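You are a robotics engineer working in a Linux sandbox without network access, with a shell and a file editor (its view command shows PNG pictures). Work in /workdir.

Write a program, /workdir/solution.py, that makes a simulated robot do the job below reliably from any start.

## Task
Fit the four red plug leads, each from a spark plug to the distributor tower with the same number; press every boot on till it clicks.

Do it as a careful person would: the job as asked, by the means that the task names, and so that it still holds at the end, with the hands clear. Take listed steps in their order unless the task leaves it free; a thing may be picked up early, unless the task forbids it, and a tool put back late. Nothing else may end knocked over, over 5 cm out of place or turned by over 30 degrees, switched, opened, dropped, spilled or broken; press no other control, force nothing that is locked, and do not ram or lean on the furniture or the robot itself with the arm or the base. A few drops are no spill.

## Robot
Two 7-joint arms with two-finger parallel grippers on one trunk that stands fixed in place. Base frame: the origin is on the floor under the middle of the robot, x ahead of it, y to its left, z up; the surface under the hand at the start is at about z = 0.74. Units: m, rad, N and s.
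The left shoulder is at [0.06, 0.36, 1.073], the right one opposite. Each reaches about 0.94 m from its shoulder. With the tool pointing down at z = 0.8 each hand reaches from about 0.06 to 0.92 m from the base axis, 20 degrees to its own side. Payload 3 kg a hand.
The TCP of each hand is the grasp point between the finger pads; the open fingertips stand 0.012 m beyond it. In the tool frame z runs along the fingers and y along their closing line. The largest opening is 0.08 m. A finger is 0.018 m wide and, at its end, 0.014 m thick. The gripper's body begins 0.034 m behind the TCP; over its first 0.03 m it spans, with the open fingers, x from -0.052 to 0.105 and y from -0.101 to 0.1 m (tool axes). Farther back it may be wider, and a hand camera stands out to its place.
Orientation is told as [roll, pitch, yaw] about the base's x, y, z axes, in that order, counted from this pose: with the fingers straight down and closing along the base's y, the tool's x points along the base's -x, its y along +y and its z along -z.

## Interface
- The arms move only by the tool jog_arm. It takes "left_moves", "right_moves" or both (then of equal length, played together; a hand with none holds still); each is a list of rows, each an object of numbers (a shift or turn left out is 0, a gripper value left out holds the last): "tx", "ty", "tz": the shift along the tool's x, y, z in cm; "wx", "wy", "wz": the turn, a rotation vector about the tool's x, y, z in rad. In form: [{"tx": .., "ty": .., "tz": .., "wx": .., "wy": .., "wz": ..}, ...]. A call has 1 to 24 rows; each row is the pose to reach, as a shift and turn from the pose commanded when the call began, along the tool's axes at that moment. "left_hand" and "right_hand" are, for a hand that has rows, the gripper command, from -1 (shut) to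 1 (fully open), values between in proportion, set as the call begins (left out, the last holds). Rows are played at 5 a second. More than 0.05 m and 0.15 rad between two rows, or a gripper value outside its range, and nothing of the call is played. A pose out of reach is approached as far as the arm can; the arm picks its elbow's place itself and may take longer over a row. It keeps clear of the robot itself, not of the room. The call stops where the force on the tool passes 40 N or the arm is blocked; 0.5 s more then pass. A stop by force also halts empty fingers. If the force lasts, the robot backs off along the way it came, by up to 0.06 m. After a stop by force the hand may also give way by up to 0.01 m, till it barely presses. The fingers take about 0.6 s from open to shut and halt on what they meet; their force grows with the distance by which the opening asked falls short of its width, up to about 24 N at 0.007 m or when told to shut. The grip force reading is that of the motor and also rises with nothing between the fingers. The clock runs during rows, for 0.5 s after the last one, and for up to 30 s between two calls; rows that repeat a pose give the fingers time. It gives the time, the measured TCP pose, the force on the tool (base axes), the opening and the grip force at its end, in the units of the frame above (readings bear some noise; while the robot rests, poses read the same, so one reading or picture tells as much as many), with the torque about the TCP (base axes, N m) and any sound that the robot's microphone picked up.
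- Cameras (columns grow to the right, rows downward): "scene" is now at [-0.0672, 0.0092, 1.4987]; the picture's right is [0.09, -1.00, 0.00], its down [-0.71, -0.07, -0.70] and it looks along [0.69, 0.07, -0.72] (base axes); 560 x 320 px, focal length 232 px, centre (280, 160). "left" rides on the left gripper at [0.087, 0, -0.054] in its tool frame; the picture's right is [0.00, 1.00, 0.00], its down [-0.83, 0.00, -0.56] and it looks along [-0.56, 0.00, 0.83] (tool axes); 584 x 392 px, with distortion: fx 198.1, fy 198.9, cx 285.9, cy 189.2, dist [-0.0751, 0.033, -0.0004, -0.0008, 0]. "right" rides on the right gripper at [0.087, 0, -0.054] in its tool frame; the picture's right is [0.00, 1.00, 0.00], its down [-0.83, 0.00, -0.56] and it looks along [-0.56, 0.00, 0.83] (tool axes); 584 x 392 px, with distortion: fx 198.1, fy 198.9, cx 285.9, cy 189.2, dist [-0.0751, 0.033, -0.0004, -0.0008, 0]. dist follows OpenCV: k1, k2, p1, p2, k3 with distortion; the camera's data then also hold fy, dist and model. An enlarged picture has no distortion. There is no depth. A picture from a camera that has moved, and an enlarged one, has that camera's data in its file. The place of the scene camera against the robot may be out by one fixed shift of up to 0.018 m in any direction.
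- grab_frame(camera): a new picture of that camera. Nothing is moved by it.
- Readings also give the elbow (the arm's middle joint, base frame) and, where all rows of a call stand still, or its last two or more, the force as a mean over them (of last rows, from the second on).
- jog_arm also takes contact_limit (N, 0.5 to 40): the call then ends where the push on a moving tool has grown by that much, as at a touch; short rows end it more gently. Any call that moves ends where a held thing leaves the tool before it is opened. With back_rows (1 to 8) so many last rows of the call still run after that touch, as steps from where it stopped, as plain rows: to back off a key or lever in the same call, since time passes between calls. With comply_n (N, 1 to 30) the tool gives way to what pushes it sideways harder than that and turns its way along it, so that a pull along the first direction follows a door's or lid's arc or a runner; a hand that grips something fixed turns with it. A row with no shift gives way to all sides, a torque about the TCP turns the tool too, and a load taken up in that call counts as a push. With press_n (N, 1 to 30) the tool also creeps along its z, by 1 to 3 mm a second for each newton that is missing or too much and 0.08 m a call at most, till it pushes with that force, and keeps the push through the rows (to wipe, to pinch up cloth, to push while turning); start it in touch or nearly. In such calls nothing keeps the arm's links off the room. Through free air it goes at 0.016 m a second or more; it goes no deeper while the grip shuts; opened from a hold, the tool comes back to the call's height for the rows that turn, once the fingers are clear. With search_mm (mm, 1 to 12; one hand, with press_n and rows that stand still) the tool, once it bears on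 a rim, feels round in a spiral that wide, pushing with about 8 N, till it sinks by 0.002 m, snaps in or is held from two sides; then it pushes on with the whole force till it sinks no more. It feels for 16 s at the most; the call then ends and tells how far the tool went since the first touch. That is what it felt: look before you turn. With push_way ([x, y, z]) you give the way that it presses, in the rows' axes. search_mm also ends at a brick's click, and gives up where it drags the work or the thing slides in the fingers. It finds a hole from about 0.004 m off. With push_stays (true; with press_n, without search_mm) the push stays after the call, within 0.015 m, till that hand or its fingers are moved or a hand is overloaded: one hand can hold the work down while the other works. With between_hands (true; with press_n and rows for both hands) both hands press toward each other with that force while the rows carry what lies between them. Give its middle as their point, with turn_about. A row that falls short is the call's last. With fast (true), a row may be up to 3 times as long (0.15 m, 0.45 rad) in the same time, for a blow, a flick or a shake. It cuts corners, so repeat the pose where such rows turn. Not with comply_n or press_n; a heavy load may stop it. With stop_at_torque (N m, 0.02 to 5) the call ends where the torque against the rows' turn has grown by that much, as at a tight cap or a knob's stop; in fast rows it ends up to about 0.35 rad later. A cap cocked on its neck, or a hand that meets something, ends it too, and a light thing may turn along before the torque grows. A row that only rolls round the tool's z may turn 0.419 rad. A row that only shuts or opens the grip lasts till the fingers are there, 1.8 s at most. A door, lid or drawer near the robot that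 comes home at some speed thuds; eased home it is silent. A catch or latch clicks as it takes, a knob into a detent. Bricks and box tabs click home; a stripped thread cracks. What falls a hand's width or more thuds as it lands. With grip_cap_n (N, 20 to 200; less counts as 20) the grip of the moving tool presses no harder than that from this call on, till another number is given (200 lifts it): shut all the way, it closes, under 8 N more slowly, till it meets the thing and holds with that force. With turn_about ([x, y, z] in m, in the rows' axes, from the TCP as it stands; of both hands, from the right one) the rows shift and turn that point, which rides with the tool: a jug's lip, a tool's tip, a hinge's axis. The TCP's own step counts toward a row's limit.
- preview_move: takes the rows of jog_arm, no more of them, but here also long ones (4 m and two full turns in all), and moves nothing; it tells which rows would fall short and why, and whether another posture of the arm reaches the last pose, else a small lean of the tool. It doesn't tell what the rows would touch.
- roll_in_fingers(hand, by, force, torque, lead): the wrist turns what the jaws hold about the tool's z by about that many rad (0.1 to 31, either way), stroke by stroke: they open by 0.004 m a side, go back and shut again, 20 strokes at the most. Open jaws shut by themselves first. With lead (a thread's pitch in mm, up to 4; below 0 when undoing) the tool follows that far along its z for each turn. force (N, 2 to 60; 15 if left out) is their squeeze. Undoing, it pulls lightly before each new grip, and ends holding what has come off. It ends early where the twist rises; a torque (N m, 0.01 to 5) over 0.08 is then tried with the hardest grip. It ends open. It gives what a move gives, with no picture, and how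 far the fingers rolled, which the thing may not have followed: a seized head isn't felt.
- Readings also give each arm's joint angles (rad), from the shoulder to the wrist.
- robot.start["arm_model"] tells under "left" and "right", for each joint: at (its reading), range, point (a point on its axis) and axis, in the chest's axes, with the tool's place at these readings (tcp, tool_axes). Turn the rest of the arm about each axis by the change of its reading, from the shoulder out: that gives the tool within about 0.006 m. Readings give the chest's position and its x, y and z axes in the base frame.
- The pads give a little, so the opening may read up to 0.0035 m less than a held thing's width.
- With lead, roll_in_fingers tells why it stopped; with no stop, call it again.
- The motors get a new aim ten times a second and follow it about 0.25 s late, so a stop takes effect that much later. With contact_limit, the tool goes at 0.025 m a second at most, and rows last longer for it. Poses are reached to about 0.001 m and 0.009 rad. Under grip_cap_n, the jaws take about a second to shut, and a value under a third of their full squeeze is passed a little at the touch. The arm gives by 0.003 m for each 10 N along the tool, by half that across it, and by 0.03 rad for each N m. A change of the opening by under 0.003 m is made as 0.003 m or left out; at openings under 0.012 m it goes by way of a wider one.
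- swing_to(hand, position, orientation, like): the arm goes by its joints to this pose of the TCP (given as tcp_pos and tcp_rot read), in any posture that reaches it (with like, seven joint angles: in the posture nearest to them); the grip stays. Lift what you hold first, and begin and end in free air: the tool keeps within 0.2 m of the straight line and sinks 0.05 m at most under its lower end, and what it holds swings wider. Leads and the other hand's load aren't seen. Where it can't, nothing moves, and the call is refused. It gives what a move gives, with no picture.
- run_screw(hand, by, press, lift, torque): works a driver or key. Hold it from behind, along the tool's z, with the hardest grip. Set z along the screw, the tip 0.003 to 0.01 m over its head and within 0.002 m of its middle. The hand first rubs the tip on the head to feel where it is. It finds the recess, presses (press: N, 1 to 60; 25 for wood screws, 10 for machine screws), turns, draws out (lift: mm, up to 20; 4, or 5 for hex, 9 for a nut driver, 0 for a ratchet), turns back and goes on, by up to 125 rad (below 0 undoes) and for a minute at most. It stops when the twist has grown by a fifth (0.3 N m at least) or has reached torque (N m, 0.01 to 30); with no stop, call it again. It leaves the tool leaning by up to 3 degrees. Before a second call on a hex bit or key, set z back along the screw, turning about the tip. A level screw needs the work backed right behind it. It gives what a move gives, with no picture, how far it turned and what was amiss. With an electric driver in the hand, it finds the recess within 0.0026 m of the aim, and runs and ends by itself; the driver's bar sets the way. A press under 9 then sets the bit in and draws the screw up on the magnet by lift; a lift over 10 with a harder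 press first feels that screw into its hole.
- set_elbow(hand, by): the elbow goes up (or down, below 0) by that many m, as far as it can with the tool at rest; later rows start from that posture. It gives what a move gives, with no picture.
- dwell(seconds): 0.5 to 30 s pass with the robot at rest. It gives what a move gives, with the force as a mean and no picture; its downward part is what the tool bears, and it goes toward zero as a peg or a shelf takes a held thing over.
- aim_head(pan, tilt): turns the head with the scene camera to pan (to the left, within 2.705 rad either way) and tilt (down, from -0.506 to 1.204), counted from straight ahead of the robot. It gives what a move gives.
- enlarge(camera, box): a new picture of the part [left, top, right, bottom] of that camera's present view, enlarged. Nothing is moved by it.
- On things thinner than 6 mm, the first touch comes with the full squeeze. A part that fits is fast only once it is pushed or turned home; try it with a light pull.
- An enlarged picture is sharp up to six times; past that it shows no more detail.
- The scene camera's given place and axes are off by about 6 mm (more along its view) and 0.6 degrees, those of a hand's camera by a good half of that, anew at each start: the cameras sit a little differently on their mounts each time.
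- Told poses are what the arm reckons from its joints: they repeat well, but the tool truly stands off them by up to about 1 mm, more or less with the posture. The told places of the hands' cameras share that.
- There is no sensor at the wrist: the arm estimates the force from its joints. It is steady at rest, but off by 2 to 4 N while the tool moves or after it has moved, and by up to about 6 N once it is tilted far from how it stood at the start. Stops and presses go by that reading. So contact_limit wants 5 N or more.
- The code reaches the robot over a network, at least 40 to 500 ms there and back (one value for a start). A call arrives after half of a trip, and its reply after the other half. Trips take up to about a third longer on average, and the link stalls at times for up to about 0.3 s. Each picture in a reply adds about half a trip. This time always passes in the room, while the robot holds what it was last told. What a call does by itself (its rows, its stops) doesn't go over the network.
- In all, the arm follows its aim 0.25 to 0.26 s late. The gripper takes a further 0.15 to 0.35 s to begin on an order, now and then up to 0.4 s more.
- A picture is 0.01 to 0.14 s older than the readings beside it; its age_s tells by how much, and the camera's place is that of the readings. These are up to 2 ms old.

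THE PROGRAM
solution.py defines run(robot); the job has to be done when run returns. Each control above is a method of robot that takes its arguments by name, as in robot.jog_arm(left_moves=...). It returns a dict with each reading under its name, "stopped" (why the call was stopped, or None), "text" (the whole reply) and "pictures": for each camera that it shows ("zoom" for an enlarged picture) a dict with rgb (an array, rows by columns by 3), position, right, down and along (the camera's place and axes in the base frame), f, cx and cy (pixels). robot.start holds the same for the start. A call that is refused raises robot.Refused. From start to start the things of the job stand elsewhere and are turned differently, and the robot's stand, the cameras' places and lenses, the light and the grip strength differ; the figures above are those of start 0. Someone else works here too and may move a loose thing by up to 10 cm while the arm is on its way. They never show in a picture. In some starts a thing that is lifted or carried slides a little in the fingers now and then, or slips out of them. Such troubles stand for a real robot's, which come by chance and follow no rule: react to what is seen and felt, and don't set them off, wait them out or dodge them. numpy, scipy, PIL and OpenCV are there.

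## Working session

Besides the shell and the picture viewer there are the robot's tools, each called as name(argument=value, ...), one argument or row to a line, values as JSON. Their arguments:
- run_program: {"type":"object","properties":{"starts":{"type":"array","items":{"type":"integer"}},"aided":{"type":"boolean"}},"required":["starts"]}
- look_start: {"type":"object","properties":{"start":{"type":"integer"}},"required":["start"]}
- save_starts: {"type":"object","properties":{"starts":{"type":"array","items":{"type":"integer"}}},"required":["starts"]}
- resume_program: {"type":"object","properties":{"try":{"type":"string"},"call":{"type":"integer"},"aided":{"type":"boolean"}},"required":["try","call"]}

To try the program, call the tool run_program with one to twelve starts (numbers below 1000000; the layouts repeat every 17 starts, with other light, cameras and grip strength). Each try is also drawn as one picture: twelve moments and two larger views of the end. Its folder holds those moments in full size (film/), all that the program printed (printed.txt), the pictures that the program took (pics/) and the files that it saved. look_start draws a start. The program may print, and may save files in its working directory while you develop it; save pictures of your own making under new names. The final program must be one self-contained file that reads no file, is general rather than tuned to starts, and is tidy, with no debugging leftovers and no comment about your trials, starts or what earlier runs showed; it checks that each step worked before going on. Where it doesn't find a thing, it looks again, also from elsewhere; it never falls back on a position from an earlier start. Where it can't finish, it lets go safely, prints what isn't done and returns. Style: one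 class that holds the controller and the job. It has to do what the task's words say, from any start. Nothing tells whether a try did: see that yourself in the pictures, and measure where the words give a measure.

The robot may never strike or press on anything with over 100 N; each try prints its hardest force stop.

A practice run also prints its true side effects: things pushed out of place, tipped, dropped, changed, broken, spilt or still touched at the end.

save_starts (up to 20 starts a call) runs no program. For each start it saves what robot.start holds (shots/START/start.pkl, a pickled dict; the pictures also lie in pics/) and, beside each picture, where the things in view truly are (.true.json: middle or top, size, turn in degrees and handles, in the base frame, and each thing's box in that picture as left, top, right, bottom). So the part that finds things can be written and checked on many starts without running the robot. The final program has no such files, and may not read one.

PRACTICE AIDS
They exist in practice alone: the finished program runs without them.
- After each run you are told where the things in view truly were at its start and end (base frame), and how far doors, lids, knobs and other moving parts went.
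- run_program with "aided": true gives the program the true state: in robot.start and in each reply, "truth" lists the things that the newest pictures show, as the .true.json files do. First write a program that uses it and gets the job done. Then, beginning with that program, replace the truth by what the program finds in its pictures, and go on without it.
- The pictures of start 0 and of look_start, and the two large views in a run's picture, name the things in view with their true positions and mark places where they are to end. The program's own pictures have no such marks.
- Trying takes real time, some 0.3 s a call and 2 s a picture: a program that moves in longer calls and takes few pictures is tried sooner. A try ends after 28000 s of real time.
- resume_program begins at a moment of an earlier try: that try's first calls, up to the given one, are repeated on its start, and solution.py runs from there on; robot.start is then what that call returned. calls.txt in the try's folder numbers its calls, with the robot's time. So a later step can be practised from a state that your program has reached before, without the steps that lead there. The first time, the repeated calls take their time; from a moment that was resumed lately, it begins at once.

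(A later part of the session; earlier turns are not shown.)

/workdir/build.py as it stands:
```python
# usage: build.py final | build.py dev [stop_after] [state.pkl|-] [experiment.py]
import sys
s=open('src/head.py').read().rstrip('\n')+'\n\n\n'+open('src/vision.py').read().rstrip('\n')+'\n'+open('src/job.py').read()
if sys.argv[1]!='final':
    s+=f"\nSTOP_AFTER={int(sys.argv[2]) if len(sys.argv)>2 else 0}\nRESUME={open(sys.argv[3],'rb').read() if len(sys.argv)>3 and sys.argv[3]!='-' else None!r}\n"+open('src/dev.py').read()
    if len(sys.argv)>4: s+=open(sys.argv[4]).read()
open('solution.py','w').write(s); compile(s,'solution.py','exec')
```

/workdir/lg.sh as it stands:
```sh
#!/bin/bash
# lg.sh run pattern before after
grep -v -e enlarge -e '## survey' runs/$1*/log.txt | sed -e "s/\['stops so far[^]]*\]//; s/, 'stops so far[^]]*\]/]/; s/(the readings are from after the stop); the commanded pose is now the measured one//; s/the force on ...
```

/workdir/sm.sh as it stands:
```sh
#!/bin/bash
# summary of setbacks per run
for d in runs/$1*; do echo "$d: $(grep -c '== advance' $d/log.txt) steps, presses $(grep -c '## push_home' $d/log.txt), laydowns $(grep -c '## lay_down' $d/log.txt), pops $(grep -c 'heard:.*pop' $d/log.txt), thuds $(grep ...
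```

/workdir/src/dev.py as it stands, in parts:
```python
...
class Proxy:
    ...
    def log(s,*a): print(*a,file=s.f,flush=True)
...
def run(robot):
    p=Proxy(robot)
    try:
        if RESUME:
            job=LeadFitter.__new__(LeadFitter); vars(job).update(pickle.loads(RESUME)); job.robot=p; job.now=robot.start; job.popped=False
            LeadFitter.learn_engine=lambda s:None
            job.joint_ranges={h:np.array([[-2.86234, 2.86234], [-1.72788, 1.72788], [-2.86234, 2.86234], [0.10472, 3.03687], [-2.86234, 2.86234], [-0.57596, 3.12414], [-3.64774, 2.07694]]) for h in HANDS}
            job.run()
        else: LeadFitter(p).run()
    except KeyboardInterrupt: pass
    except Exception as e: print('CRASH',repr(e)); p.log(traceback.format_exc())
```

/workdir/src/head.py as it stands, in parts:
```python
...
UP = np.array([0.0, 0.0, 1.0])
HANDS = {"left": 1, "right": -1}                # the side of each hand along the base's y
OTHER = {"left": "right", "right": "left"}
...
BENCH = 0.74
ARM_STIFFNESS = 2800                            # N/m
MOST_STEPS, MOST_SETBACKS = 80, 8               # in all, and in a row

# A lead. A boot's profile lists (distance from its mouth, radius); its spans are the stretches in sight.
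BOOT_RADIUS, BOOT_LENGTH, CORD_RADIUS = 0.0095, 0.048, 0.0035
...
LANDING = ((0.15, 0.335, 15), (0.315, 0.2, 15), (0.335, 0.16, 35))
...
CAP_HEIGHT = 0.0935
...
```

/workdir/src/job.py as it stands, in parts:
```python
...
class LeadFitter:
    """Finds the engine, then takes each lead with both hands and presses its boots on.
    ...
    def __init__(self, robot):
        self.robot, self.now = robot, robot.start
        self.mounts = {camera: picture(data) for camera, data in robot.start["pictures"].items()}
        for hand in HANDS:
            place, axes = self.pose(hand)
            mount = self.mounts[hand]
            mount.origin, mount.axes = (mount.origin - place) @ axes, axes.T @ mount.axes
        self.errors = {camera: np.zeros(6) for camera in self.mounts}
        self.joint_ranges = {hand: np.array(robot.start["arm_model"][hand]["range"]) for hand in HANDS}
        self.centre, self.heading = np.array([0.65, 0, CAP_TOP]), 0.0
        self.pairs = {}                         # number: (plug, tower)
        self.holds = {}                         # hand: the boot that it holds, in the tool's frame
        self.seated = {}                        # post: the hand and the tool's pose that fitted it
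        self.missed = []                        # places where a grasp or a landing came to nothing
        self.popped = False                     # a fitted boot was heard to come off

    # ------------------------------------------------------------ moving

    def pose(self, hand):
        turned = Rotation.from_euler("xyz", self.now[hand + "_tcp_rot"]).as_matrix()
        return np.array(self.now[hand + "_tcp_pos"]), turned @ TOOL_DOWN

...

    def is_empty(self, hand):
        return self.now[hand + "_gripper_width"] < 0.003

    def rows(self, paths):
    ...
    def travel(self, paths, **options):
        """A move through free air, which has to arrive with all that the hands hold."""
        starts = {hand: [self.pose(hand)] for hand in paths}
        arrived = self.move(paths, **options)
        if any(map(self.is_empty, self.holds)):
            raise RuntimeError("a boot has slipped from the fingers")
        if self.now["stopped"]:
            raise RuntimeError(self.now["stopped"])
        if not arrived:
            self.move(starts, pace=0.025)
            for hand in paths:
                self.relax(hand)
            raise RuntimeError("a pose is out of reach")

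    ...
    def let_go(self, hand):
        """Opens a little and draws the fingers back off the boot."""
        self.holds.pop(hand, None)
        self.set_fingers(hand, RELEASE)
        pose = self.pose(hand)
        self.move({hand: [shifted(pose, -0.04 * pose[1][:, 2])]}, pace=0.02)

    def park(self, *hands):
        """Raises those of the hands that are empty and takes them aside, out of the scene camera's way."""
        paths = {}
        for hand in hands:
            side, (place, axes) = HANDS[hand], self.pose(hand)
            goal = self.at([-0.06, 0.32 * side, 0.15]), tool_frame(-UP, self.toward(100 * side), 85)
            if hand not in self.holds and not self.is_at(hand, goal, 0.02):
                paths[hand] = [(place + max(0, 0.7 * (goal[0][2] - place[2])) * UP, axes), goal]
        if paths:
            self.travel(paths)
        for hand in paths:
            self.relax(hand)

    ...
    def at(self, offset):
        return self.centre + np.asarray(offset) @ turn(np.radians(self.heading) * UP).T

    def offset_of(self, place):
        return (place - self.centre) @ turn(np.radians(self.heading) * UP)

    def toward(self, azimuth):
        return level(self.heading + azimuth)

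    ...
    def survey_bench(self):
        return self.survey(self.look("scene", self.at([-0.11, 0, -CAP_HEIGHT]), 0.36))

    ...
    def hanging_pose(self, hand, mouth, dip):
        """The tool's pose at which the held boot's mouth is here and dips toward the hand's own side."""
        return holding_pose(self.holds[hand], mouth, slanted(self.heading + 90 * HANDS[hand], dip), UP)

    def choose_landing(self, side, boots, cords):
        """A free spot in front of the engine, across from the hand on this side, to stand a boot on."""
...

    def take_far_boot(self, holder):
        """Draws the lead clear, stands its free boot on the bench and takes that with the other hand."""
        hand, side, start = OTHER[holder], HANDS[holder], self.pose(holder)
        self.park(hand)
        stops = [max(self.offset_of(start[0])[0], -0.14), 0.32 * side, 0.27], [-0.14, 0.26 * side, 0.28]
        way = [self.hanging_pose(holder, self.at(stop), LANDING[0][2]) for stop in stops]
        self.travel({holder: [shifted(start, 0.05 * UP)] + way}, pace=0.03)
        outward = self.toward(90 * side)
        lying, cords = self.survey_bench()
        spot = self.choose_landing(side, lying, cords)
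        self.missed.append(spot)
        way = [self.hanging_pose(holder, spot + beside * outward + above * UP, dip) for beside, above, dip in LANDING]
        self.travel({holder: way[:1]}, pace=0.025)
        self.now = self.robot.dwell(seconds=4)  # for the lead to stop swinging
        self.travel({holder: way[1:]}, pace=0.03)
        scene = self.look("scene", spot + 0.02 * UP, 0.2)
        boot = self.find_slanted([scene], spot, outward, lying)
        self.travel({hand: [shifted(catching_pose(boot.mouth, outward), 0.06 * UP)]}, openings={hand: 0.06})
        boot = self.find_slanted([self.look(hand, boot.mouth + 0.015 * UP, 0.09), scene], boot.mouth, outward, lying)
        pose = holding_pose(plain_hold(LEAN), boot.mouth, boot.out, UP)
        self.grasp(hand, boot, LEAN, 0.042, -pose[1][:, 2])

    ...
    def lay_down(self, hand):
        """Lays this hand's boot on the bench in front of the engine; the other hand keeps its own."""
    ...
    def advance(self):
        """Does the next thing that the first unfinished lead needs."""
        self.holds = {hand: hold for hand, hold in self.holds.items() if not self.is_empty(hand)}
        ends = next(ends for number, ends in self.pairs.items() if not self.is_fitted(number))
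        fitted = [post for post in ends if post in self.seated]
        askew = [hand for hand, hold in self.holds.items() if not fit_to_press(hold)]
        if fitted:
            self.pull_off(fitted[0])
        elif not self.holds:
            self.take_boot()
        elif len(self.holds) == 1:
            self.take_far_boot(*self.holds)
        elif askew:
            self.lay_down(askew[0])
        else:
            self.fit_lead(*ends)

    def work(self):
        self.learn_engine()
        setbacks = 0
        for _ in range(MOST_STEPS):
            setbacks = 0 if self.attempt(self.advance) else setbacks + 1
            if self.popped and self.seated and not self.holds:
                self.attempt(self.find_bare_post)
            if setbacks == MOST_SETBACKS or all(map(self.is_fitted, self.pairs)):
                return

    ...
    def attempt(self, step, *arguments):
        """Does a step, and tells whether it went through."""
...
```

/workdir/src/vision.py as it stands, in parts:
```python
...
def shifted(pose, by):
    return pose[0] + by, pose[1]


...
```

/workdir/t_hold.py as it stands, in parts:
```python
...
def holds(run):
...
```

```bash
cd /workdir && ./lg.sh 030_start118 '!! find_slanted' 7 0 200
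```

```text
  !! fit_lead RuntimeError('a boot has slipped from the fingers')
== advance [] ['left', 'right'] at call 34
35 L 77.0 7 [0.6518, 0.3001, 0.9834] [-0.004, -0.089, -1.4] F [-1.0, -0.4, 1.4] w 0.0 q [-1.1, 0.8, 1.4, 2.0, -0.8, 1.1, -0.8]  
36 R 81.4 18 [0.5723, -0.2583, 1.1273] [-0.002, 0.524, 1.571] F [0.9, 2.3, 0.0] w 0.018 q [-1.1, 0.4, 1.7, 1.9, -0.8, 1.7, -0.8]  
  ## choose_landing [-1] -> [0.5213 0.0202 0.74  ]  cpu 0.2
38 R 85.8 7 [0.5207, -0.1082, 1.0875] [-0.004, 0.524, 1.571] F [1.2, 1.3, 1.7] w 0.018 q [-0.6, 0.4, 1.4, 1.9, -0.8, 1.7, -0.6]  
40 R 93.6 11 [0.5204, -0.2972, 0.9209] [0.002, 0.171, 1.573] F [1.7, -0.2, 1.9] w 0.018 q [-1.3, 0.7, 1.6, 2.4, -1.0, 1.1, -0.7]  
  !! find_slanted RuntimeError('the free boot of the lead does not stand as it should')
--
85 R 172.6 2 [0.5297, -0.2452, 0.7574] [-0.002, 0.78, 1.468] F [-0.4, 3.4, 0.0] w 0.0183 q [-0.4, 0.9, 0.9, 2.0, -1.3, 1.5, -0.2]  
  ## take_boot [] -> None  cpu 0.9
== advance [2, 4] ['right'] at call 85
86 R 176.8 16 [0.5706, -0.2569, 1.1267] [-0.002, 0.523, 1.571] F [1.0, 1.9, -1.8] w 0.018 q [-1.1, 0.3, 1.7, 1.9, -0.8, 1.6, -0.9]  
  ## choose_landing [-1] -> [0.5514 0.0802 0.74  ]  cpu 0.1
88 R 180.5 9 [0.5512, -0.0473, 1.0868] [-0.001, 0.527, 1.571] F [2.0, 1.4, -2.1] w 0.018 q [-0.2, 0.6, 1.2, 1.6, -0.8, 1.8, -0.5]  
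90 R 188.4 11 [0.5508, -0.238, 0.9212] [0.0, 0.174, 1.564] F [-0.1, 2.3, 1.3] w 0.018 q [-1.0, 0.6, 1.4, 2.3, -0.9, 1.0, -0.7]  
  !! find_slanted RuntimeError('the free boot of the lead does not stand as it should')
--
== advance [2, 4, 3, 5] ['left'] at call 136
137 L 273.1 16 [0.5729, 0.2183, 1.1267] [-0.007, 0.525, -1.576] F [0.4, 0.3, -0.2] w 0.0183 q [-0.8, 0.9, 1.8, 1.8, -1.2, 2.0, -0.6]  
  ## choose_landing [1] -> [ 0.5712 -0.1999  0.74  ]  cpu 0.1
139 L 277.4 12 [0.5716, -0.073, 1.0891] [0.002, 0.52, -1.571] F [0.1, 0.2, -1.1] w 0.018 q [0.3, 1.0, 1.3, 0.9, -1.2, 2.1, -0.5]  
141 L 285.3 11 [0.5703, 0.1193, 0.9207] [0.002, 0.174, -1.567] F [0.0, -0.2, -0.5] w 0.018 q [-0.7, 1.2, 1.5, 2.0, -1.3, 1.5, -0.3]  
  ## find_slanted [] -> {mouth=[ 0.6515 -0.2166  0.7477] out=[ 0.5379 -0.6593 -0.5253] floor=0.7400 share=0.8990}  cpu 0.2
143 R 288.0 6 [0.6512, -0.205, 0.831] [0.0, -0.092, 1.567] F [0.8, 1.6, 0.3] w 0.0601 q [-0.7, 0.9, 1.0, 1.9, -0.9, 0.8, -0.8]  
  !! find_slanted RuntimeError('the free boot of the lead does not stand as it should')
--
189 L 368.4 2 [0.6334, 0.1604, 0.7561] [0.002, 0.264, -1.534] F [-0.1, -0.4, -0.5] w 0.018 q [-0.3, 0.9, 0.8, 1.8, -1.1, 1.0, -0.5]  
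  ## take_boot [] -> None  cpu 0.5
== advance [2, 4, 3, 5, 1, 7] ['left'] at call 189
190 L 372.7 17 [0.5728, 0.2189, 1.1255] [-0.003, 0.0, -1.571] F [0.0, 1.5, -1.4] w 0.018 q [-1.4, 0.4, 1.8, 2.0, -0.4, 1.3, -1.0]  
  ## choose_landing [1] -> [ 0.5712 -0.1999  0.74  ]  cpu 0.2
192 L 376.7 12 [0.5708, -0.073, 1.088] [-0.003, 0.0, -1.571] F [0.9, 0.6, -0.3] w 0.018 q [-0.1, 0.6, 1.1, 1.5, -0.5, 1.4, -0.6]  
194 L 384.7 11 [0.5722, 0.118, 0.9195] [0.0, -0.349, -1.567] F [0.1, 0.2, -0.4] w 0.018 q [-0.8, 0.7, 1.2, 2.2, -0.5, 0.6, -0.9]  
  !! find_slanted RuntimeError('the free boot of the lead does not stand as it should')
```

```bash
cd /workdir && cat exp/swing.py exp/land6.py; ls runs/030_start118/*.pkl runs/030_start116/*.pkl runs/030_start119/*.pkl | tr '\n' ' '; head -5 runs/030_start118/calls.txt; grep -n '== advance' runs/030_start118/log.txt | head -12
```

```text
def far(self,holder,tag):
    L=self.robot.r.grab_frame(camera='scene'); T=L['truth']; T=T['things'] if isinstance(T,dict) else T
    p=self.pose(holder)[0]; o=self.toward(100*HANDS[holder]); A=np.array([o,self.toward(100*HANDS[holder]-90*HANDS[holder]),UP])
    B=[np.r_[(A@(np.array(t['centre'])-p))[:2],t['centre'][2]-BENCH] for t in T if t['name']=='lead boot' and t['centre'][2]>0.7535 and np.linalg.norm(np.array(t['centre'])-p)>0.05 and self.on_bench(np.array([t['centre']]))[0]]
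    self.robot.log('  @@',tag,L.get('clock'),'tcp',np.round(self.offset_of(p),3),[np.round(b,3) for b in B])
def work(self):
    holder,=self.holds
    hand, side, start = OTHER[holder], HANDS[holder], self.pose(holder)
    self.park(hand)
    stops = [max(self.offset_of(start[0])[0], -0.15), 0.32 * side, 0.22], [-0.16, 0.25 * side, 0.2]
    self.travel({holder: [shifted(start, 0.05 * UP)] + [self.hanging_pose(holder, self.at(stop)) for stop in stops]}, pace=0.03)
    for k in range(24): far(self,holder,'hang')
    outward = self.toward(100 * side)
    spot=self.at([-0.14,-0.18*side,-CAP_HEIGHT])
    for beside, above, pace in LANDING:
        self.travel({holder: [self.hanging_pose(holder, spot + beside * outward + above * UP)]}, pace=pace)
        for k in range(3): far(self,holder,f'land {beside}')
    raise KeyboardInterrupt
LeadFitter.work=work

def work(self):
    holder,=self.holds
    hand, side = OTHER[holder], HANDS[holder]
    self.park(hand)
    outward = self.toward(100 * side); A=np.array([outward,self.toward(10*side),UP])
    spot=self.at([-0.18,-0.2*side,-CAP_HEIGHT])
    def see():
        T=self.robot.r.grab_frame(camera='scene')['truth']; T=T['things'] if isinstance(T,dict) else T
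        p=self.pose(holder)[0]
        B=[A@(np.array(t['centre'])-spot) for t in T if t['name']=='lead boot' and abs(t['centre'][2]-0.7495)>0.003 and np.linalg.norm(np.array(t['centre'])-p)>0.05 and self.offset_of(np.array(t['centre']))[0]<-0.03]
        return np.round(B[0],3) if B else np.zeros(3)*np.nan
    def go(b,a,dip,pace=0.015):
        self.travel({holder: [self.hanging_pose(holder, spot + b * outward + a * UP,dip)]}, pace=pace)
    P={'A':(0.03,[(0.15,0.335,15),(0.31,0.205,15),(0.33,0.15,45)]),
       'B':(0.02,[(0.14,0.335,15),(0.31,0.205,15),(0.335,0.15,40)]),
       'C':(0.04,[(0.16,0.335,15),(0.32,0.2,15),(0.335,0.16,35)])}
    for rep in range(6):
      for name,(pace,way) in P.items():
        start=self.pose(holder)
        self.travel({holder: [shifted(start, 0.05 * UP),self.hanging_pose(holder, self.at([-0.16,0.25*side,0.28]),15)]}, pace=0.03)
        go(*way[0],0.025)
        self.travel({holder: [self.hanging_pose(holder, spot + b * outward + a * UP,dip) for b,a,dip in way[1:]]}, pace=pace)
        self.robot.log('  @@',name,'end',see())
    raise KeyboardInterrupt
LeadFitter.work=work
runs/030_start116/state014.pkl runs/030_start116/state021.pkl runs/030_start116/state027.pkl runs/030_start116/state038.pkl runs/030_start116/state045.pkl runs/030_start116/state057.pkl runs/030_start116/state086.pkl runs/030_start116/state092.pkl runs/030_start116/state103.pkl runs/030_start116/state131.pkl runs/030_start116/state137.pkl runs/030_start116/state148.pkl runs/030_start116/state151.pkl runs/030_start116/state163.pkl runs/030_start116/state182.pkl runs/030_start116/state189.pkl runs/030_start116/state200.pkl runs/030_start116/state227.pkl runs/030_start116/state233.pkl runs/030_start116/state244.pkl runs/030_start116/state247.pkl runs/030_start116/state250.pkl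 runs/030_start116/state257.pkl runs/030_start116/state268.pkl runs/030_start118/state014.pkl runs/030_start118/state021.pkl runs/030_start118/state032.pkl runs/030_start118/state034.pkl runs/030_start118/state041.pkl runs/030_start118/state052.pkl runs/030_start118/state079.pkl runs/030_start118/state085.pkl runs/030_start118/state091.pkl runs/030_start118/state102.pkl runs/030_start118/state130.pkl runs/030_start118/state136.pkl runs/030_start118/state144.pkl runs/030_start118/state156.pkl runs/030_start118/state183.pkl runs/030_start118/state189.pkl runs/030_start118/state195.pkl runs/030_start118/state206.pkl runs/030_start118/state209.pkl runs/030_start118/state222.pkl runs/030_start119/state014.pkl runs/030_start119/state021.pkl runs/030_start119/state032.pkl runs/030_start119/state059.pkl runs/030_start119/state065.pkl runs/030_start119/state067.pkl runs/030_start119/state073.pkl runs/030_start119/state079.pkl runs/030_start119/state086.pkl runs/030_start119/state097.pkl runs/030_start119/state125.pkl runs/030_start119/state131.pkl runs/030_start119/state133.pkl runs/030_start119/state144.pkl runs/030_start119/state147.pkl runs/030_start119/state159.pkl runs/030_start119/state186.pkl runs/030_start119/state192.pkl runs/030_start119/state203.pkl runs/030_start119/state206.pkl runs/030_start119/state218.pkl 1 0.2 s enlarge
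2 0.9 s enlarge
3 5.0 s jog_arm
4 8.4 s swing_to
5 10.6 s jog_arm
22:== advance [] [] at call 14
33:== advance [] ['left'] at call 21
49:== advance [] ['left', 'right'] at call 32
54:== advance [] ['left', 'right'] at call 34
65:== advance [] ['right'] at call 41
81:== advance [] ['right', 'left'] at call 52
122:== advance [2, 4] [] at call 79
132:== advance [2, 4] ['right'] at call 85
142:== advance [2, 4] ['right'] at call 91
158:== advance [2, 4] ['right', 'left'] at call 102
200:== advance [2, 4, 3, 5] [] at call 130
210:== advance [2, 4, 3, 5] ['left'] at call 136
```

```bash
cd /workdir && cat > exp/swing2.py <<'E'

_dwell_seen=[]
def far(self,holder,tag):
    L=self.robot.r.dwell(seconds=0.5) if False else self.robot.r.grab_frame(camera='scene'); T=L['truth']; T=T['things'] if isinstance(T,dict) else T
    p=self.pose(holder)[0]; o=self.toward(90*HANDS[holder]); A=np.array([o,self.toward(0),UP])
    B=[np.r_[(A@(np.array(t['centre'])-p))[:2],t['centre'][2]-BENCH] for t in T if t['name']=='lead boot' and abs(t['centre'][2]-0.7495)>0.003 and np.linalg.norm(np.array(t['centre'])-p)>0.05 and self.offset_of(np.array(t['centre']))[0]<-0.045]
    self.robot.log('  @@',tag,L.get('clock'),[np.round(b,3) for b in B])
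def work(self):
    holder,=self.holds
    hand, side, start = OTHER[holder], HANDS[holder], self.pose(holder)
    self.park(hand)
    stops = [max(self.offset_of(start[0])[0], -0.14), 0.32 * side, 0.27], [-0.14, 0.26 * side, 0.28]
    way = [self.hanging_pose(holder, self.at(stop), LANDING[0][2]) for stop in stops]
    self.travel({holder: [shifted(start, 0.05 * UP)] + way}, pace=0.03)
    outward = self.toward(90 * side)
    lying, cords = self.survey_bench()
    spot = self.choose_landing(side, lying, cords)
    way = [self.hanging_pose(holder, spot + beside * outward + above * UP, dip) for beside, above, dip in LANDING]
    self.travel({holder: way[:1]}, pace=0.025)
    for k in range(45): far(self,holder,'hang')
    self.travel({holder: way[1:]}, pace=0.03)
    far(self,holder,'landed')
    raise KeyboardInterrupt
LeadFitter.work=work
E
python3 build.py dev 0 runs/030_start118/state085.pkl exp/swing2.py; sed -n 83,87p runs/030_start118/calls.txt
```

```text
83 168.6 s jog_arm
84 170.8 s jog_arm
85 172.6 s jog_arm
86 176.8 s jog_arm
87 177.1 s enlarge
```

resume_program(
  try="030_start118",
  call=85,
  aided=true,
)

```text
start 118: the program ran to its end; ended at 205 s after 50 calls; force stops 0; side effects: ht1 b is still touched; picture: runs/031_start118/film.png
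truly, at the start (base frame, m): plug lead middle [0.491, -0.034, 0.745]; lead boot middle [0.495, 0.153, 0.749], turned -1.0 degrees; lead boot middle [0.486, -0.221, 0.749], turned 178.0 degrees; plug lead middle [0.544, -0.059, 0.745]; lead boot middle [0.559, 0.127, 0.749], turned -4.0 degrees; lead boot middle [0.529, -0.246, 0.749], turned 175.0 degrees; plug lead middle [0.59, 0.007, 0.745]; lead boot middle [0.573, 0.194, 0.749], turned 6.0 degrees; lead boot middle [0.606, -0.179, 0.749], turned -176.0 degrees; plug lead middle [0.641, -0.025, 0.745]; lead boot middle [0.633, 0.162, 0.749], turned 3.0 degrees; lead boot middle [0.649, -0.212, 0.749], turned -178.0 degrees; red tape gun middle [0.652, 0.374, 0.769], turned 10.0 degrees; caliper pad middle [0.617, -0.545, 0.78], turned -90.0 degrees; sold label middle [0.858, 0.31, 0.815], turned -90.0 degrees; caliper pad middle [0.665, -0.545, 0.78], turned -90.0 degrees
truly, at the end (base frame, m): plug lead middle [0.773, -0.029, 0.959]; lead boot middle [0.734, 0.004, 0.863], turned -100.0 degrees; lead boot middle [0.813, -0.058, 0.856], turned -105.0 degrees; plug lead middle [0.543, -0.073, 0.879]; lead boot middle [0.543, 0.069, 0.763], turned -69.0 degrees; lead boot middle [0.55, -0.236, 0.914], turned -100.0 degrees; plug lead middle [0.59, 0.007, 0.745]; lead boot middle [0.573, 0.194, 0.749], turned 6.0 degrees; lead boot middle [0.606, -0.179, 0.749], turned -176.0 degrees; plug lead middle [0.641, -0.025, 0.745]; lead boot middle [0.633, 0.162, 0.749], turned 3.0 degrees; lead boot middle [0.649, -0.212, 0.749], turned -178.0 degrees; red tape gun middle [0.652, 0.374, 0.769], turned 10.0 degrees; sold label middle [0.858, 0.31, 0.815], turned -90.0 degrees; label feeder middle [0.884, 0.31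, 0.777], turned -90.0 degrees; caliper pad middle [0.617, -0.545, 0.78], turned -90.0 degrees
truly, parts that move: shipping carton right wall turns from 90 (shut) to 0 (open) degrees: 2 at the start, 2 to 2 on the way, 2 at the end; shipping carton right bottom flap turns from 90 (shut) to 0 (open) degrees: -0 at the start, -0 to -0 on the way, -0 at the end
```

```bash
cd /workdir && grep '@@' runs/031_start118/log.txt | cut -c1-120; sed -n 88,96p runs/031_start118/calls.txt; tail -3 runs/031_start118/calls.txt
```

```text
  @@ hang None [array([-0.136, -0.01 ,  0.051])]
  @@ hang None [array([-0.176,  0.01 ,  0.063])]
  @@ hang None [array([-0.166, -0.007,  0.059])]
  @@ hang None [array([-0.145, -0.003,  0.053])]
  @@ hang None [array([-0.19 ,  0.007,  0.069])]
  @@ hang None [array([-0.14 , -0.009,  0.052])]
  @@ hang None [array([-0.176,  0.004,  0.063])]
  @@ hang None [array([-0.166,  0.001,  0.06 ])]
  @@ hang None [array([-0.145, -0.007,  0.053])]
  @@ hang None [array([-0.187,  0.005,  0.067])]
  @@ hang None [array([-0.143, -0.003,  0.053])]
  @@ hang None [array([-0.18 ,  0.   ,  0.064])]
  @@ hang None [array([-0.156,  0.001,  0.056])]
  @@ hang None [array([-0.159, -0.004,  0.057])]
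  @@ hang None [array([-0.182,  0.002,  0.065])]
  @@ hang None [array([-0.142, -0.001,  0.053])]
  @@ hang None [array([-0.183, -0.001,  0.065])]
  @@ hang None [array([-0.149,  0.   ,  0.054])]
  @@ hang None [array([-0.164, -0.002,  0.059])]
  @@ hang None [array([-0.177,  0.   ,  0.063])]
  @@ hang None [array([-0.144, -0.001,  0.053])]
  @@ hang None [array([-0.183,  0.   ,  0.065])]
  @@ hang None [array([-0.151, -0.001,  0.055])]
  @@ hang None [array([-0.161,  0.   ,  0.057])]
  @@ hang None [array([-0.181,  0.   ,  0.065])]
  @@ hang None [array([-0.143, -0.002,  0.053])]
  @@ hang None [array([-0.177,  0.001,  0.063])]
  @@ hang None [array([-0.167, -0.001,  0.06 ])]
  @@ hang None [array([-0.151, -0.001,  0.055])]
  @@ hang None [array([-0.178,  0.   ,  0.064])]
  @@ hang None [array([-0.143, -0.002,  0.053])]
  @@ hang None [array([-0.182,  0.001,  0.065])]
  @@ hang None [array([-0.155, -0.002,  0.056])]
  @@ hang None [array([-0.156, -0.001,  0.056])]
  @@ hang None [array([-0.178,  0.001,  0.063])]
  @@ hang None [array([-0.146, -0.002,  0.053])]
  @@ hang None [array([-0.183,  0.001,  0.065])]
  @@ hang None [array([-0.153, -0.002,  0.055])]
  @@ hang None [array([-0.163, -0.001,  0.058])]
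  @@ hang None [array([-0.179,  0.001,  0.064])]
  @@ hang None [array([-0.143, -0.002,  0.053])]
  @@ hang None [array([-0.181,  0.001,  0.065])]
  @@ hang None [array([-0.155, -0.001,  0.056])]
  @@ hang None [array([-0.156, -0.001,  0.056])]
  @@ hang None [array([-0.182,  0.001,  0.065])]
  @@ landed None [array([-0.307, -0.007,  0.023])]
88 180.3 s jog_arm
89 180.7 s grab_frame
90 181.1 s grab_frame
91 181.6 s grab_frame
92 182.1 s grab_frame
93 182.5 s grab_frame
94 183.0 s grab_frame
95 183.5 s grab_frame
96 184.0 s grab_frame
133 201.5 s grab_frame
134 204.7 s jog_arm
135 205.1 s grab_frame
```

```bash
cd /workdir && cat > exp/land7.py <<'E'

def work(self):
    holder,=self.holds
    hand, side = OTHER[holder], HANDS[holder]
    self.park(hand)
    outward = self.toward(90 * side); A=np.array([outward,self.toward(0),UP])
    spot=self.at([-0.17,-0.08*side,-CAP_HEIGHT])
    def see():
        T=self.robot.r.grab_frame(camera='scene')['truth']; T=T['things'] if isinstance(T,dict) else T
        p=self.pose(holder)[0]
        B=[A@(np.array(t['centre'])-spot) for t in T if t['name']=='lead boot' and abs(t['centre'][2]-0.7495)>0.002 and np.linalg.norm(np.array(t['centre'])-p)>0.05 and self.offset_of(np.array(t['centre']))[0]<-0.0 and t['centre'][2]<0.83]
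        return np.round(B[0],3) if B else np.zeros(3)*np.nan
    P={'A':(0.03,[(0.15,0.335,15),(0.315,0.2,15),(0.335,0.16,35)]),
       'B':(0.03,[(0.11,0.335,15),(0.315,0.2,15),(0.335,0.16,35)]),
       'C':(0.03,[(0.11,0.335,15),(0.235,0.275,15),(0.315,0.2,15),(0.335,0.16,35)])}
    rng=np.random.default_rng(1)
    for rep in range(9):
      for name,(pace,way) in P.items():
        start=self.pose(holder)
        stops = [max(self.offset_of(start[0])[0], -0.14), 0.32 * side, 0.27], [-0.14, 0.26 * side, 0.28]
        self.travel({holder: [shifted(start, 0.05 * UP)] + [self.hanging_pose(holder, self.at(stop), 15) for stop in stops]}, pace=0.03)
        poses=[self.hanging_pose(holder, spot + b * outward + a * UP,dip) for b,a,dip in way]
        self.travel({holder: poses[:1]}, pace=0.025)
        self.now=self.robot.dwell(seconds=float(rng.uniform(1,2.2)))
        self.travel({holder: poses[1:]}, pace=pace)
        self.robot.log('  @@',name,'end',see())
    raise KeyboardInterrupt
LeadFitter.work=work
E
python3 build.py dev 0 runs/030_start118/state085.pkl exp/land7.py
```

```text
(no output)
```

resume_program(
  try="030_start118",
  call=85,
  aided=true,
)

```text
start 118: the program ran to its end; ended at 497 s after 135 calls; force stops 0; side effects: ht1 b is still touched; picture: runs/032_start118/film.png
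truly, at the start (base frame, m): plug lead middle [0.491, -0.034, 0.745]; lead boot middle [0.495, 0.153, 0.749], turned -1.0 degrees; lead boot middle [0.486, -0.221, 0.749], turned 178.0 degrees; plug lead middle [0.544, -0.059, 0.745]; lead boot middle [0.559, 0.127, 0.749], turned -4.0 degrees; lead boot middle [0.529, -0.246, 0.749], turned 175.0 degrees; plug lead middle [0.59, 0.007, 0.745]; lead boot middle [0.573, 0.194, 0.749], turned 6.0 degrees; lead boot middle [0.606, -0.179, 0.749], turned -176.0 degrees; plug lead middle [0.641, -0.025, 0.745]; lead boot middle [0.633, 0.162, 0.749], turned 3.0 degrees; lead boot middle [0.649, -0.212, 0.749], turned -178.0 degrees; red tape gun middle [0.652, 0.374, 0.769], turned 10.0 degrees; caliper pad middle [0.617, -0.545, 0.78], turned -90.0 degrees; sold label middle [0.858, 0.31, 0.815], turned -90.0 degrees; caliper pad middle [0.665, -0.545, 0.78], turned -90.0 degrees
truly, at the end (base frame, m): plug lead middle [0.773, -0.029, 0.959]; lead boot middle [0.734, 0.004, 0.863], turned -100.0 degrees; lead boot middle [0.813, -0.058, 0.856], turned -105.0 degrees; plug lead middle [0.548, -0.085, 0.886]; lead boot middle [0.568, -0.003, 0.766], turned -72.0 degrees; lead boot middle [0.541, -0.257, 0.91], turned -169.0 degrees; plug lead middle [0.567, -0.036, 0.745]; lead boot middle [0.557, 0.15, 0.75], turned -4.0 degrees; lead boot middle [0.609, -0.217, 0.75], turned -160.0 degrees; plug lead middle [0.641, -0.025, 0.745]; lead boot middle [0.633, 0.162, 0.749], turned 3.0 degrees; lead boot middle [0.649, -0.212, 0.749], turned -179.0 degrees; red tape gun middle [0.652, 0.374, 0.769], turned 10.0 degrees; sold label middle [0.858, 0.31, 0.815], turned -90.0 degrees; label feeder middle [0.884, 0.31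, 0.777], turned -90.0 degrees; caliper pad middle [0.617, -0.545, 0.78], turned -90.0 degrees
truly, parts that move: shipping carton right top flap turns from 90 (shut) to 0 (open) degrees: -0 at the start, -0 to -0 on the way, -0 at the end; shipping carton back wall turns from 90 (shut) to 0 (open) degrees: 178 at the start, 178 to 178 on the way, 178 at the end
```

```bash
cd /workdir && grep '@@' runs/032_start118/log.txt | sort -s -k2,2 | cut -c1-120
```

```text
  @@ A end [ 0.011 -0.007  0.024]
  @@ A end [0.011 0.003 0.025]
  @@ A end [-0.001  0.01   0.021]
  @@ A end [-0.003  0.027  0.021]
  @@ A end [-0.009  0.005  0.021]
  @@ A end [-0.002 -0.003  0.025]
  @@ A end [0.045 0.005 0.024]
  @@ A end [0.029 0.002 0.024]
  @@ A end [0.032 0.003 0.024]
  @@ B end [ 0.    -0.003  0.022]
  @@ B end [ 0.    -0.016  0.022]
  @@ B end [ 0.    -0.022  0.022]
  @@ B end [-0.004 -0.002  0.021]
  @@ B end [-0.011  0.014  0.02 ]
  @@ B end [-0.014 -0.007  0.02 ]
  @@ B end [ 0.015 -0.     0.025]
  @@ B end [0.02  0.002 0.025]
  @@ B end [0.037 0.006 0.024]
  @@ C end [0.002 0.013 0.022]
  @@ C end [-0.001  0.003  0.022]
  @@ C end [0.    0.002 0.022]
  @@ C end [-0.002 -0.012  0.022]
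  @@ C end [-0.014 -0.004  0.02 ]
  @@ C end [-0.006  0.059  0.019]
  @@ C end [0.017 0.001 0.025]
  @@ C end [0.024 0.004 0.024]
  @@ C end [0.063 0.027 0.026]
```

```bash
cd /workdir && python3 - <<'E'
s=open('exp/land7.py').read()
a=s.index("    P={"); b=s.index("    raise Key")
s=s[:a]+'''    P={'A':(0.03,[(0.15,0.335,15),(0.315,0.2,15),(0.335,0.16,35)]),
       'B':(0.03,[(0.11,0.335,15),(0.315,0.2,15),(0.335,0.16,35)]),
       'D':(0.048,[(0.13,0.335,15),(0.315,0.2,15),(0.335,0.16,35)]),
       'E':(0.015,[(0.11,0.335,15),(0.315,0.2,15),(0.335,0.16,35)])}
    rng=np.random.default_rng(2)
    self.travel({holder: [shifted(self.pose(holder), 0.05 * UP),self.hanging_pose(holder, self.at([-0.14, 0.32 * side, 0.27]), 15)]}, pace=0.03)
    for rep in range(12):
      for name,(pace,way) in P.items():
        poses=[self.hanging_pose(holder, spot + b * outward + a * UP,dip) for b,a,dip in way]
        self.travel({holder: [shifted(poses[0],0.07*outward+0.02*UP+rng.uniform(-0.02,0.02)*A[1]),poses[0]]}, pace=0.04)
        self.now=self.robot.dwell(seconds=float(0.5+rep*0.095))
        self.travel({holder: poses[1:]}, pace=pace)
        self.robot.log('  @@',name,'end',see())
'''+s[b:]
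s=s.replace("[-0.17,-0.08*side","[-0.16,-0.1*side")
open('exp/land8.py','w').write(s)
E
python3 build.py dev 0 runs/030_start118/state085.pkl exp/land8.py
```

```text
(no output)
```

resume_program(
  try="030_start118",
  call=85,
  aided=true,
)

```text
start 118: the program ran to its end; ended at 595 s after 193 calls; force stops 0; side effects: ht1 b is still touched; picture: runs/033_start118/film.png
truly, at the start (base frame, m): plug lead middle [0.491, -0.034, 0.745]; lead boot middle [0.495, 0.153, 0.749], turned -1.0 degrees; lead boot middle [0.486, -0.221, 0.749], turned 178.0 degrees; plug lead middle [0.544, -0.059, 0.745]; lead boot middle [0.559, 0.127, 0.749], turned -4.0 degrees; lead boot middle [0.529, -0.246, 0.749], turned 175.0 degrees; plug lead middle [0.59, 0.007, 0.745]; lead boot middle [0.573, 0.194, 0.749], turned 6.0 degrees; lead boot middle [0.606, -0.179, 0.749], turned -176.0 degrees; plug lead middle [0.641, -0.025, 0.745]; lead boot middle [0.633, 0.162, 0.749], turned 3.0 degrees; lead boot middle [0.649, -0.212, 0.749], turned -178.0 degrees; red tape gun middle [0.652, 0.374, 0.769], turned 10.0 degrees; caliper pad middle [0.617, -0.545, 0.78], turned -90.0 degrees; sold label middle [0.858, 0.31, 0.815], turned -90.0 degrees; caliper pad middle [0.665, -0.545, 0.78], turned -90.0 degrees
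truly, at the end (base frame, m): plug lead middle [0.773, -0.029, 0.959]; lead boot middle [0.734, 0.004, 0.863], turned -100.0 degrees; lead boot middle [0.813, -0.058, 0.856], turned -105.0 degrees; plug lead middle [0.563, -0.064, 0.88]; lead boot middle [0.571, 0.026, 0.766], turned -67.0 degrees; lead boot middle [0.551, -0.239, 0.908], turned 159.0 degrees; plug lead middle [0.586, 0.004, 0.745]; lead boot middle [0.57, 0.19, 0.75], turned 4.0 degrees; lead boot middle [0.607, -0.182, 0.75], turned -171.0 degrees; plug lead middle [0.641, -0.025, 0.745]; lead boot middle [0.633, 0.162, 0.75], turned 1.0 degrees; lead boot middle [0.649, -0.212, 0.75], turned -172.0 degrees; red tape gun middle [0.652, 0.374, 0.769], turned 10.0 degrees; sold label middle [0.858, 0.31, 0.815], turned -90.0 degrees; label feeder middle [0.884, 0.31, 0.777], turned -90.0 degrees; caliper pad middle [0.617, -0.545, 0.78], turned -90.0 degrees
truly, parts that move: shipping carton right top flap turns from 90 (shut) to 0 (open) degrees: -0 at the start, -0 to -0 on the way, -0 at the end; shipping carton back wall turns from 90 (shut) to 0 (open) degrees: 178 at the start, 178 to 178 on the way, 178 at the end
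```

```bash
cd /workdir && grep '@@' runs/033_start118/log.txt | sort -s -k2,2 | cut -c1-120
```

```text
  @@ A end [ 0.011 -0.006  0.024]
  @@ A end [-0.002  0.009  0.022]
  @@ A end [-0.005  0.032  0.021]
  @@ A end [ 0.013 -0.003  0.025]
  @@ A end [0.065 0.013 0.026]
  @@ A end [-0.001  0.003  0.025]
  @@ A end [ 0.007 -0.001  0.026]
  @@ A end [ 0.089 -0.015  0.025]
  @@ A end [0.068 0.017 0.025]
  @@ A end [0.07  0.006 0.025]
  @@ A end [0.058 0.016 0.026]
  @@ A end [0.056 0.019 0.026]
  @@ B end [ 0.006 -0.049  0.022]
  @@ B end [-0.005  0.007  0.021]
  @@ B end [-0.008 -0.001  0.021]
  @@ B end [-0.01  -0.002  0.022]
  @@ B end [-0.015  0.003  0.019]
  @@ B end [-0.017  0.005  0.019]
  @@ B end [0.06  0.012 0.024]
  @@ B end [-0.002  0.005  0.021]
  @@ B end [0.062 0.018 0.026]
  @@ B end [0.061 0.006 0.026]
  @@ B end [0.057 0.016 0.026]
  @@ B end [0.055 0.019 0.026]
  @@ D end [0.    0.037 0.022]
  @@ D end [-0.004  0.033  0.021]
  @@ D end [ 0.01  -0.004  0.026]
  @@ D end [-0.005 -0.003  0.024]
  @@ D end [ 0.    -0.004  0.025]
  @@ D end [0.048 0.014 0.025]
  @@ D end [ 0.024 -0.006  0.024]
  @@ D end [ 0.07  -0.005  0.025]
  @@ D end [0.053 0.017 0.025]
  @@ D end [0.061 0.006 0.026]
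  @@ D end [0.057 0.016 0.026]
  @@ D end [0.055 0.02  0.026]
  @@ E end [0.001 0.035 0.022]
  @@ E end [0.001 0.058 0.02 ]
  @@ E end [-0.012 -0.001  0.02 ]
  @@ E end [-0.014  0.002  0.019]
  @@ E end [-0.012  0.008  0.019]
  @@ E end [-0.017 -0.005  0.019]
  @@ E end [0.018 0.019 0.025]
  @@ E end [ 0.045 -0.     0.025]
  @@ E end [0.051 0.014 0.025]
  @@ E end [0.059 0.006 0.026]
  @@ E end [0.056 0.017 0.026]
  @@ E end [0.054 0.02  0.026]
```

```bash
cd /workdir && cp -r src src_030 && python3 - <<'E'
s=open('src/job.py').read()
def rep(a,b):
    global s
    assert s.count(a)==1,a
    s=s.replace(a,b)
rep('''        self.popped = False                     # a fitted boot was heard to come off
''','''        self.popped = False                     # a fitted boot was heard to come off
        self.setbacks = 0                       # steps in a row that did not go through
''')
rep('''    def is_empty(self, hand):
        return self.now[hand + "_gripper_width"] < 0.003
''','''    def has_lost_boot(self, hand):
        """The fingers have shut on nothing or on the cord."""
        return self.now[hand + "_gripper_width"] < 0.009
''')
rep('any(map(self.is_empty, self.holds))','any(map(self.has_lost_boot, self.holds))')
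rep('''    def take_far_boot(self, holder):
        """Draws the lead clear, stands its free boot on the bench and takes that with the other hand."""
        hand, side, start = OTHER[holder], HANDS[holder], self.pose(holder)
        self.park(hand)
''','''    def stand_free_boot(self, holder):
        """Draws the held lead clear and stands its free boot on a spot; returns that and the other boots."""
        side, start = HANDS[holder], self.pose(holder)
        self.park(OTHER[holder])
''')
rep('''        self.travel({holder: way[1:]}, pace=0.03)
        scene =''','''        self.travel({holder: way[1:]}, pace=0.03)
        return spot, lying

    def take_far_boot(self, holder):
        """Takes the free boot of the held lead with the other hand."""
        hand, outward = OTHER[holder], self.toward(90 * HANDS[holder])
        spot, lying = self.stand_free_boot(holder)
        scene =''')
rep('''        paths = {}
        for holder, hold in self.holds.items():
''','''        if len(self.holds) == 1:
            self.stand_free_boot(hand)
        paths = {}
        for holder, hold in self.holds.items():
''')
rep('''        self.holds = {hand: hold for hand, hold in self.holds.items() if not self.is_empty(hand)}
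''','''        for hand in list(filter(self.has_lost_boot, self.holds)):
            self.let_go(hand)
''')
rep('''        elif len(self.holds) == 1:
            self.take_far_boot(*self.holds)
''','''        elif len(self.holds) == 1 and self.setbacks < MOST_LANDINGS:
            self.take_far_boot(*self.holds)
        elif len(self.holds) == 1:
            self.lay_down(*self.holds)
''')
rep('''        setbacks = 0
        for _ in range(MOST_STEPS):
            setbacks = 0 if self.attempt(self.advance) else setbacks + 1
''','''        for _ in range(MOST_STEPS):
            self.setbacks = 0 if self.attempt(self.advance) else self.setbacks + 1
''')
rep("if setbacks == MOST_SETBACKS","if self.setbacks == MOST_SETBACKS")
open('src/job.py','w').write(s)
s=open('src/head.py').read()
rep('''MOST_STEPS, MOST_SETBACKS = 80, 8               # in all, and in a row
''','''MOST_STEPS, MOST_SETBACKS = 80, 8               # in all, and in a row
MOST_LANDINGS = 4                               # failed ones, before a lead is laid down and taken anew
''')
open('src/head.py','w').write(s)
s=open('src/dev.py').read()
rep("job.popped=False","job.popped=False; job.setbacks=0")
open('src/dev.py','w').write(s)
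E
python3 build.py dev 0 runs/030_start120/state068.pkl; sed -n 66,70p runs/030_start120/calls.txt; grep -n "preview\|set_elbow" runs/030_start120/calls.txt | head -4
```

```text
66 131.9 s jog_arm
67 133.6 s jog_arm
68 135.2 s jog_arm
69 137.9 s jog_arm
70 138.0 s enlarge
64:64 129.5 s preview_move
65:65 129.7 s preview_move
```

resume_program(
  try="030_start120",
  call=68,
)

```text
start 120: the program ran to its end; ended at 465 s after 196 calls; force stops 0; side effects: none; picture: runs/034_start120/film.png
truly, at the start (base frame, m): plug lead middle [0.501, -0.019, 0.745]; lead boot middle [0.52, 0.167, 0.749], turned -5.0 degrees; lead boot middle [0.482, -0.205, 0.749], turned 173.0 degrees; plug lead middle [0.614, 0.057, 0.745]; lead boot middle [0.643, 0.241, 0.749], turned -5.0 degrees; lead boot middle [0.582, -0.127, 0.749], turned 171.0 degrees; plug lead middle [0.603, -0.039, 0.748]; lead boot middle [0.573, 0.144, 0.749], turned 12.0 degrees; lead boot middle [0.602, -0.226, 0.749], turned 177.0 degrees; plug lead middle [0.667, 0.037, 0.745]; lead boot middle [0.726, 0.215, 0.749], turned -22.0 degrees; lead boot middle [0.627, -0.145, 0.749], turned 170.0 degrees; red tape gun middle [0.652, 0.374, 0.769], turned 10.0 degrees; caliper pad middle [0.617, -0.545, 0.78], turned -90.0 degrees; caliper pad middle [0.665, -0.545, 0.78], turned -90.0 degrees; pad shim middle [0.715, -0.545, 0.786], turned -90.0 degrees
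truly, at the end (base frame, m): plug lead middle [0.753, -0.011, 0.957]; lead boot middle [0.813, 0.018, 0.856], turned -72.0 degrees; lead boot middle [0.688, -0.043, 0.863], turned -116.0 degrees; plug lead middle [0.777, -0.084, 0.957]; lead boot middle [0.734, -0.043, 0.863], turned 13.0 degrees; lead boot middle [0.813, -0.134, 0.856], turned -107.0 degrees; plug lead middle [0.774, -0.03, 0.958]; lead boot middle [0.734, 0.004, 0.864], turned 77.0 degrees; lead boot middle [0.813, -0.058, 0.856], turned 93.0 degrees; plug lead middle [0.756, 0.048, 0.954]; lead boot middle [0.813, 0.095, 0.857], turned -62.0 degrees; lead boot middle [0.688, 0.003, 0.863], turned 147.0 degrees; red tape gun middle [0.661, 0.347, 0.769], turned 32.0 degrees; sold label middle [0.858, 0.31, 0.815], turned -90.0 degrees; caliper pad middle [0.665, -0.545, 0.78], turned -90.0 degrees; caliper pad middle [0.617, -0.545, 0.78], turned -90.0 degrees
truly, parts that move: shipping carton right wall turns from 90 (shut) to 0 (open) degrees: 2 at the start, 2 to 2 on the way, 2 at the end
Setback: the free boot of the lead does not stand as it should.
All four leads are fitted.
```

```bash
cd /workdir && ./sm.sh 034; cat runs/034*/printed.txt
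```

```text
runs/034_start120: 14 steps, presses 8, laydowns 1, pops 0, thuds 0, minlean 38.0
  !! take_far_boot RuntimeError('the free boot of the lead does not stand as it should')
Setback: the free boot of the lead does not stand as it should.
All four leads are fitted.
```

```bash
cd /workdir && python3 build.py final && awk 'length>120{print FILENAME":"FNR": "length": "$0}' src/head.py src/vision.py src/job.py; python3 -m pyflakes solution.py 2>&1 | head; python3 - <<'E'
import ast,re
s=open('solution.py').read(); t=ast.parse(s)
names=[n.name for n in ast.walk(t) if isinstance(n,(ast.FunctionDef,ast.ClassDef))]+[x.id for n in t.body if isinstance(n,ast.Assign) for tt in n.targets for x in ast.walk(tt) if isinstance(x,ast.Name)]
for n in names:
    if len(re.findall(r'\b'+n+r'\b',s))<2: print('unused',n)
for f in ast.walk(t):
    if isinstance(f,ast.FunctionDef):
        st={x.id for x in ast.walk(f) if isinstance(x,ast.Name) and isinstance(x.ctx,ast.Store)}|{a.arg for a in f.args.args}
        ld={x.id for x in ast.walk(f) if isinstance(x,ast.Name) and isinstance(x.ctx,ast.Load)}
        if st-ld-{'_','self'}: print(f.name,st-ld-{'_','self'})
E
wc solution.py
```

```text
src/vision.py:316: 122:     x, share = fit_shape(pics, place, (0.005, 0.005, height, 15, tilt), BOOT, [reach, 0.7 * reach, 0.0015, 0.001, 0.0007])
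src/vision.py:333: 123:     x, share = fit_shape([pic], place, (0.003, 0.001, 0.003, 0.12, 0.01), HELD_BOOT, [0.003, 0.002, 0.001, 0.0007, 0.0005])
src/job.py:141: 121:         span = size * np.clip(half * view.f / max((target - view.origin) @ view.axes[:, 2], 0.01) / size[0], 1 / 12, 0.5)
src/job.py:292: 126:             doubt = (0.02 * max(0, 0.9 - boot.share) + 0.01 * x + 0.0001 * max(0, abs(wrap(azimuth - 110 * HANDS[hand])) - 60)
src/job.py:301: 121:         return max((option for option in options if option.fixed > 0.003), key=lambda option: option.worth, default=None)
src/job.py:307: 121:         self.move({hand: [shifted(pose, lift * way) for lift in (0.005, 0.003, 0.0015, 0)]}, pace=0.005, contact_limit=9)
src/job.py:394: 121:         boots = [refine_resting(pics, guess, 0.0015, 12, 0.004) for floor in (BENCH, BENCH + 2 * CORD_RADIUS)[:len(pics)]
src/job.py:409: 124:             paths[holder] = [(np.r_[place[:2], CAP_TOP + 0.11], axes) for place, axes in (self.pose(holder), goal)] + [goal]
src/job.py:446: 129:             if self.can_reach({hand: [self.waiting_pose(hand, post, azimuth), self.seat_pose(self.holds[hand], post, azimuth)]}):
src/job.py:488: 126:                             holding_pose(self.holds[hand], self.at([-0.15, 0.11 * side, 0.09]), -UP, self.toward(100 * side))]
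python3.13: No module named pyflakes
unused __init__
 1042  6500 54687 solution.py
```

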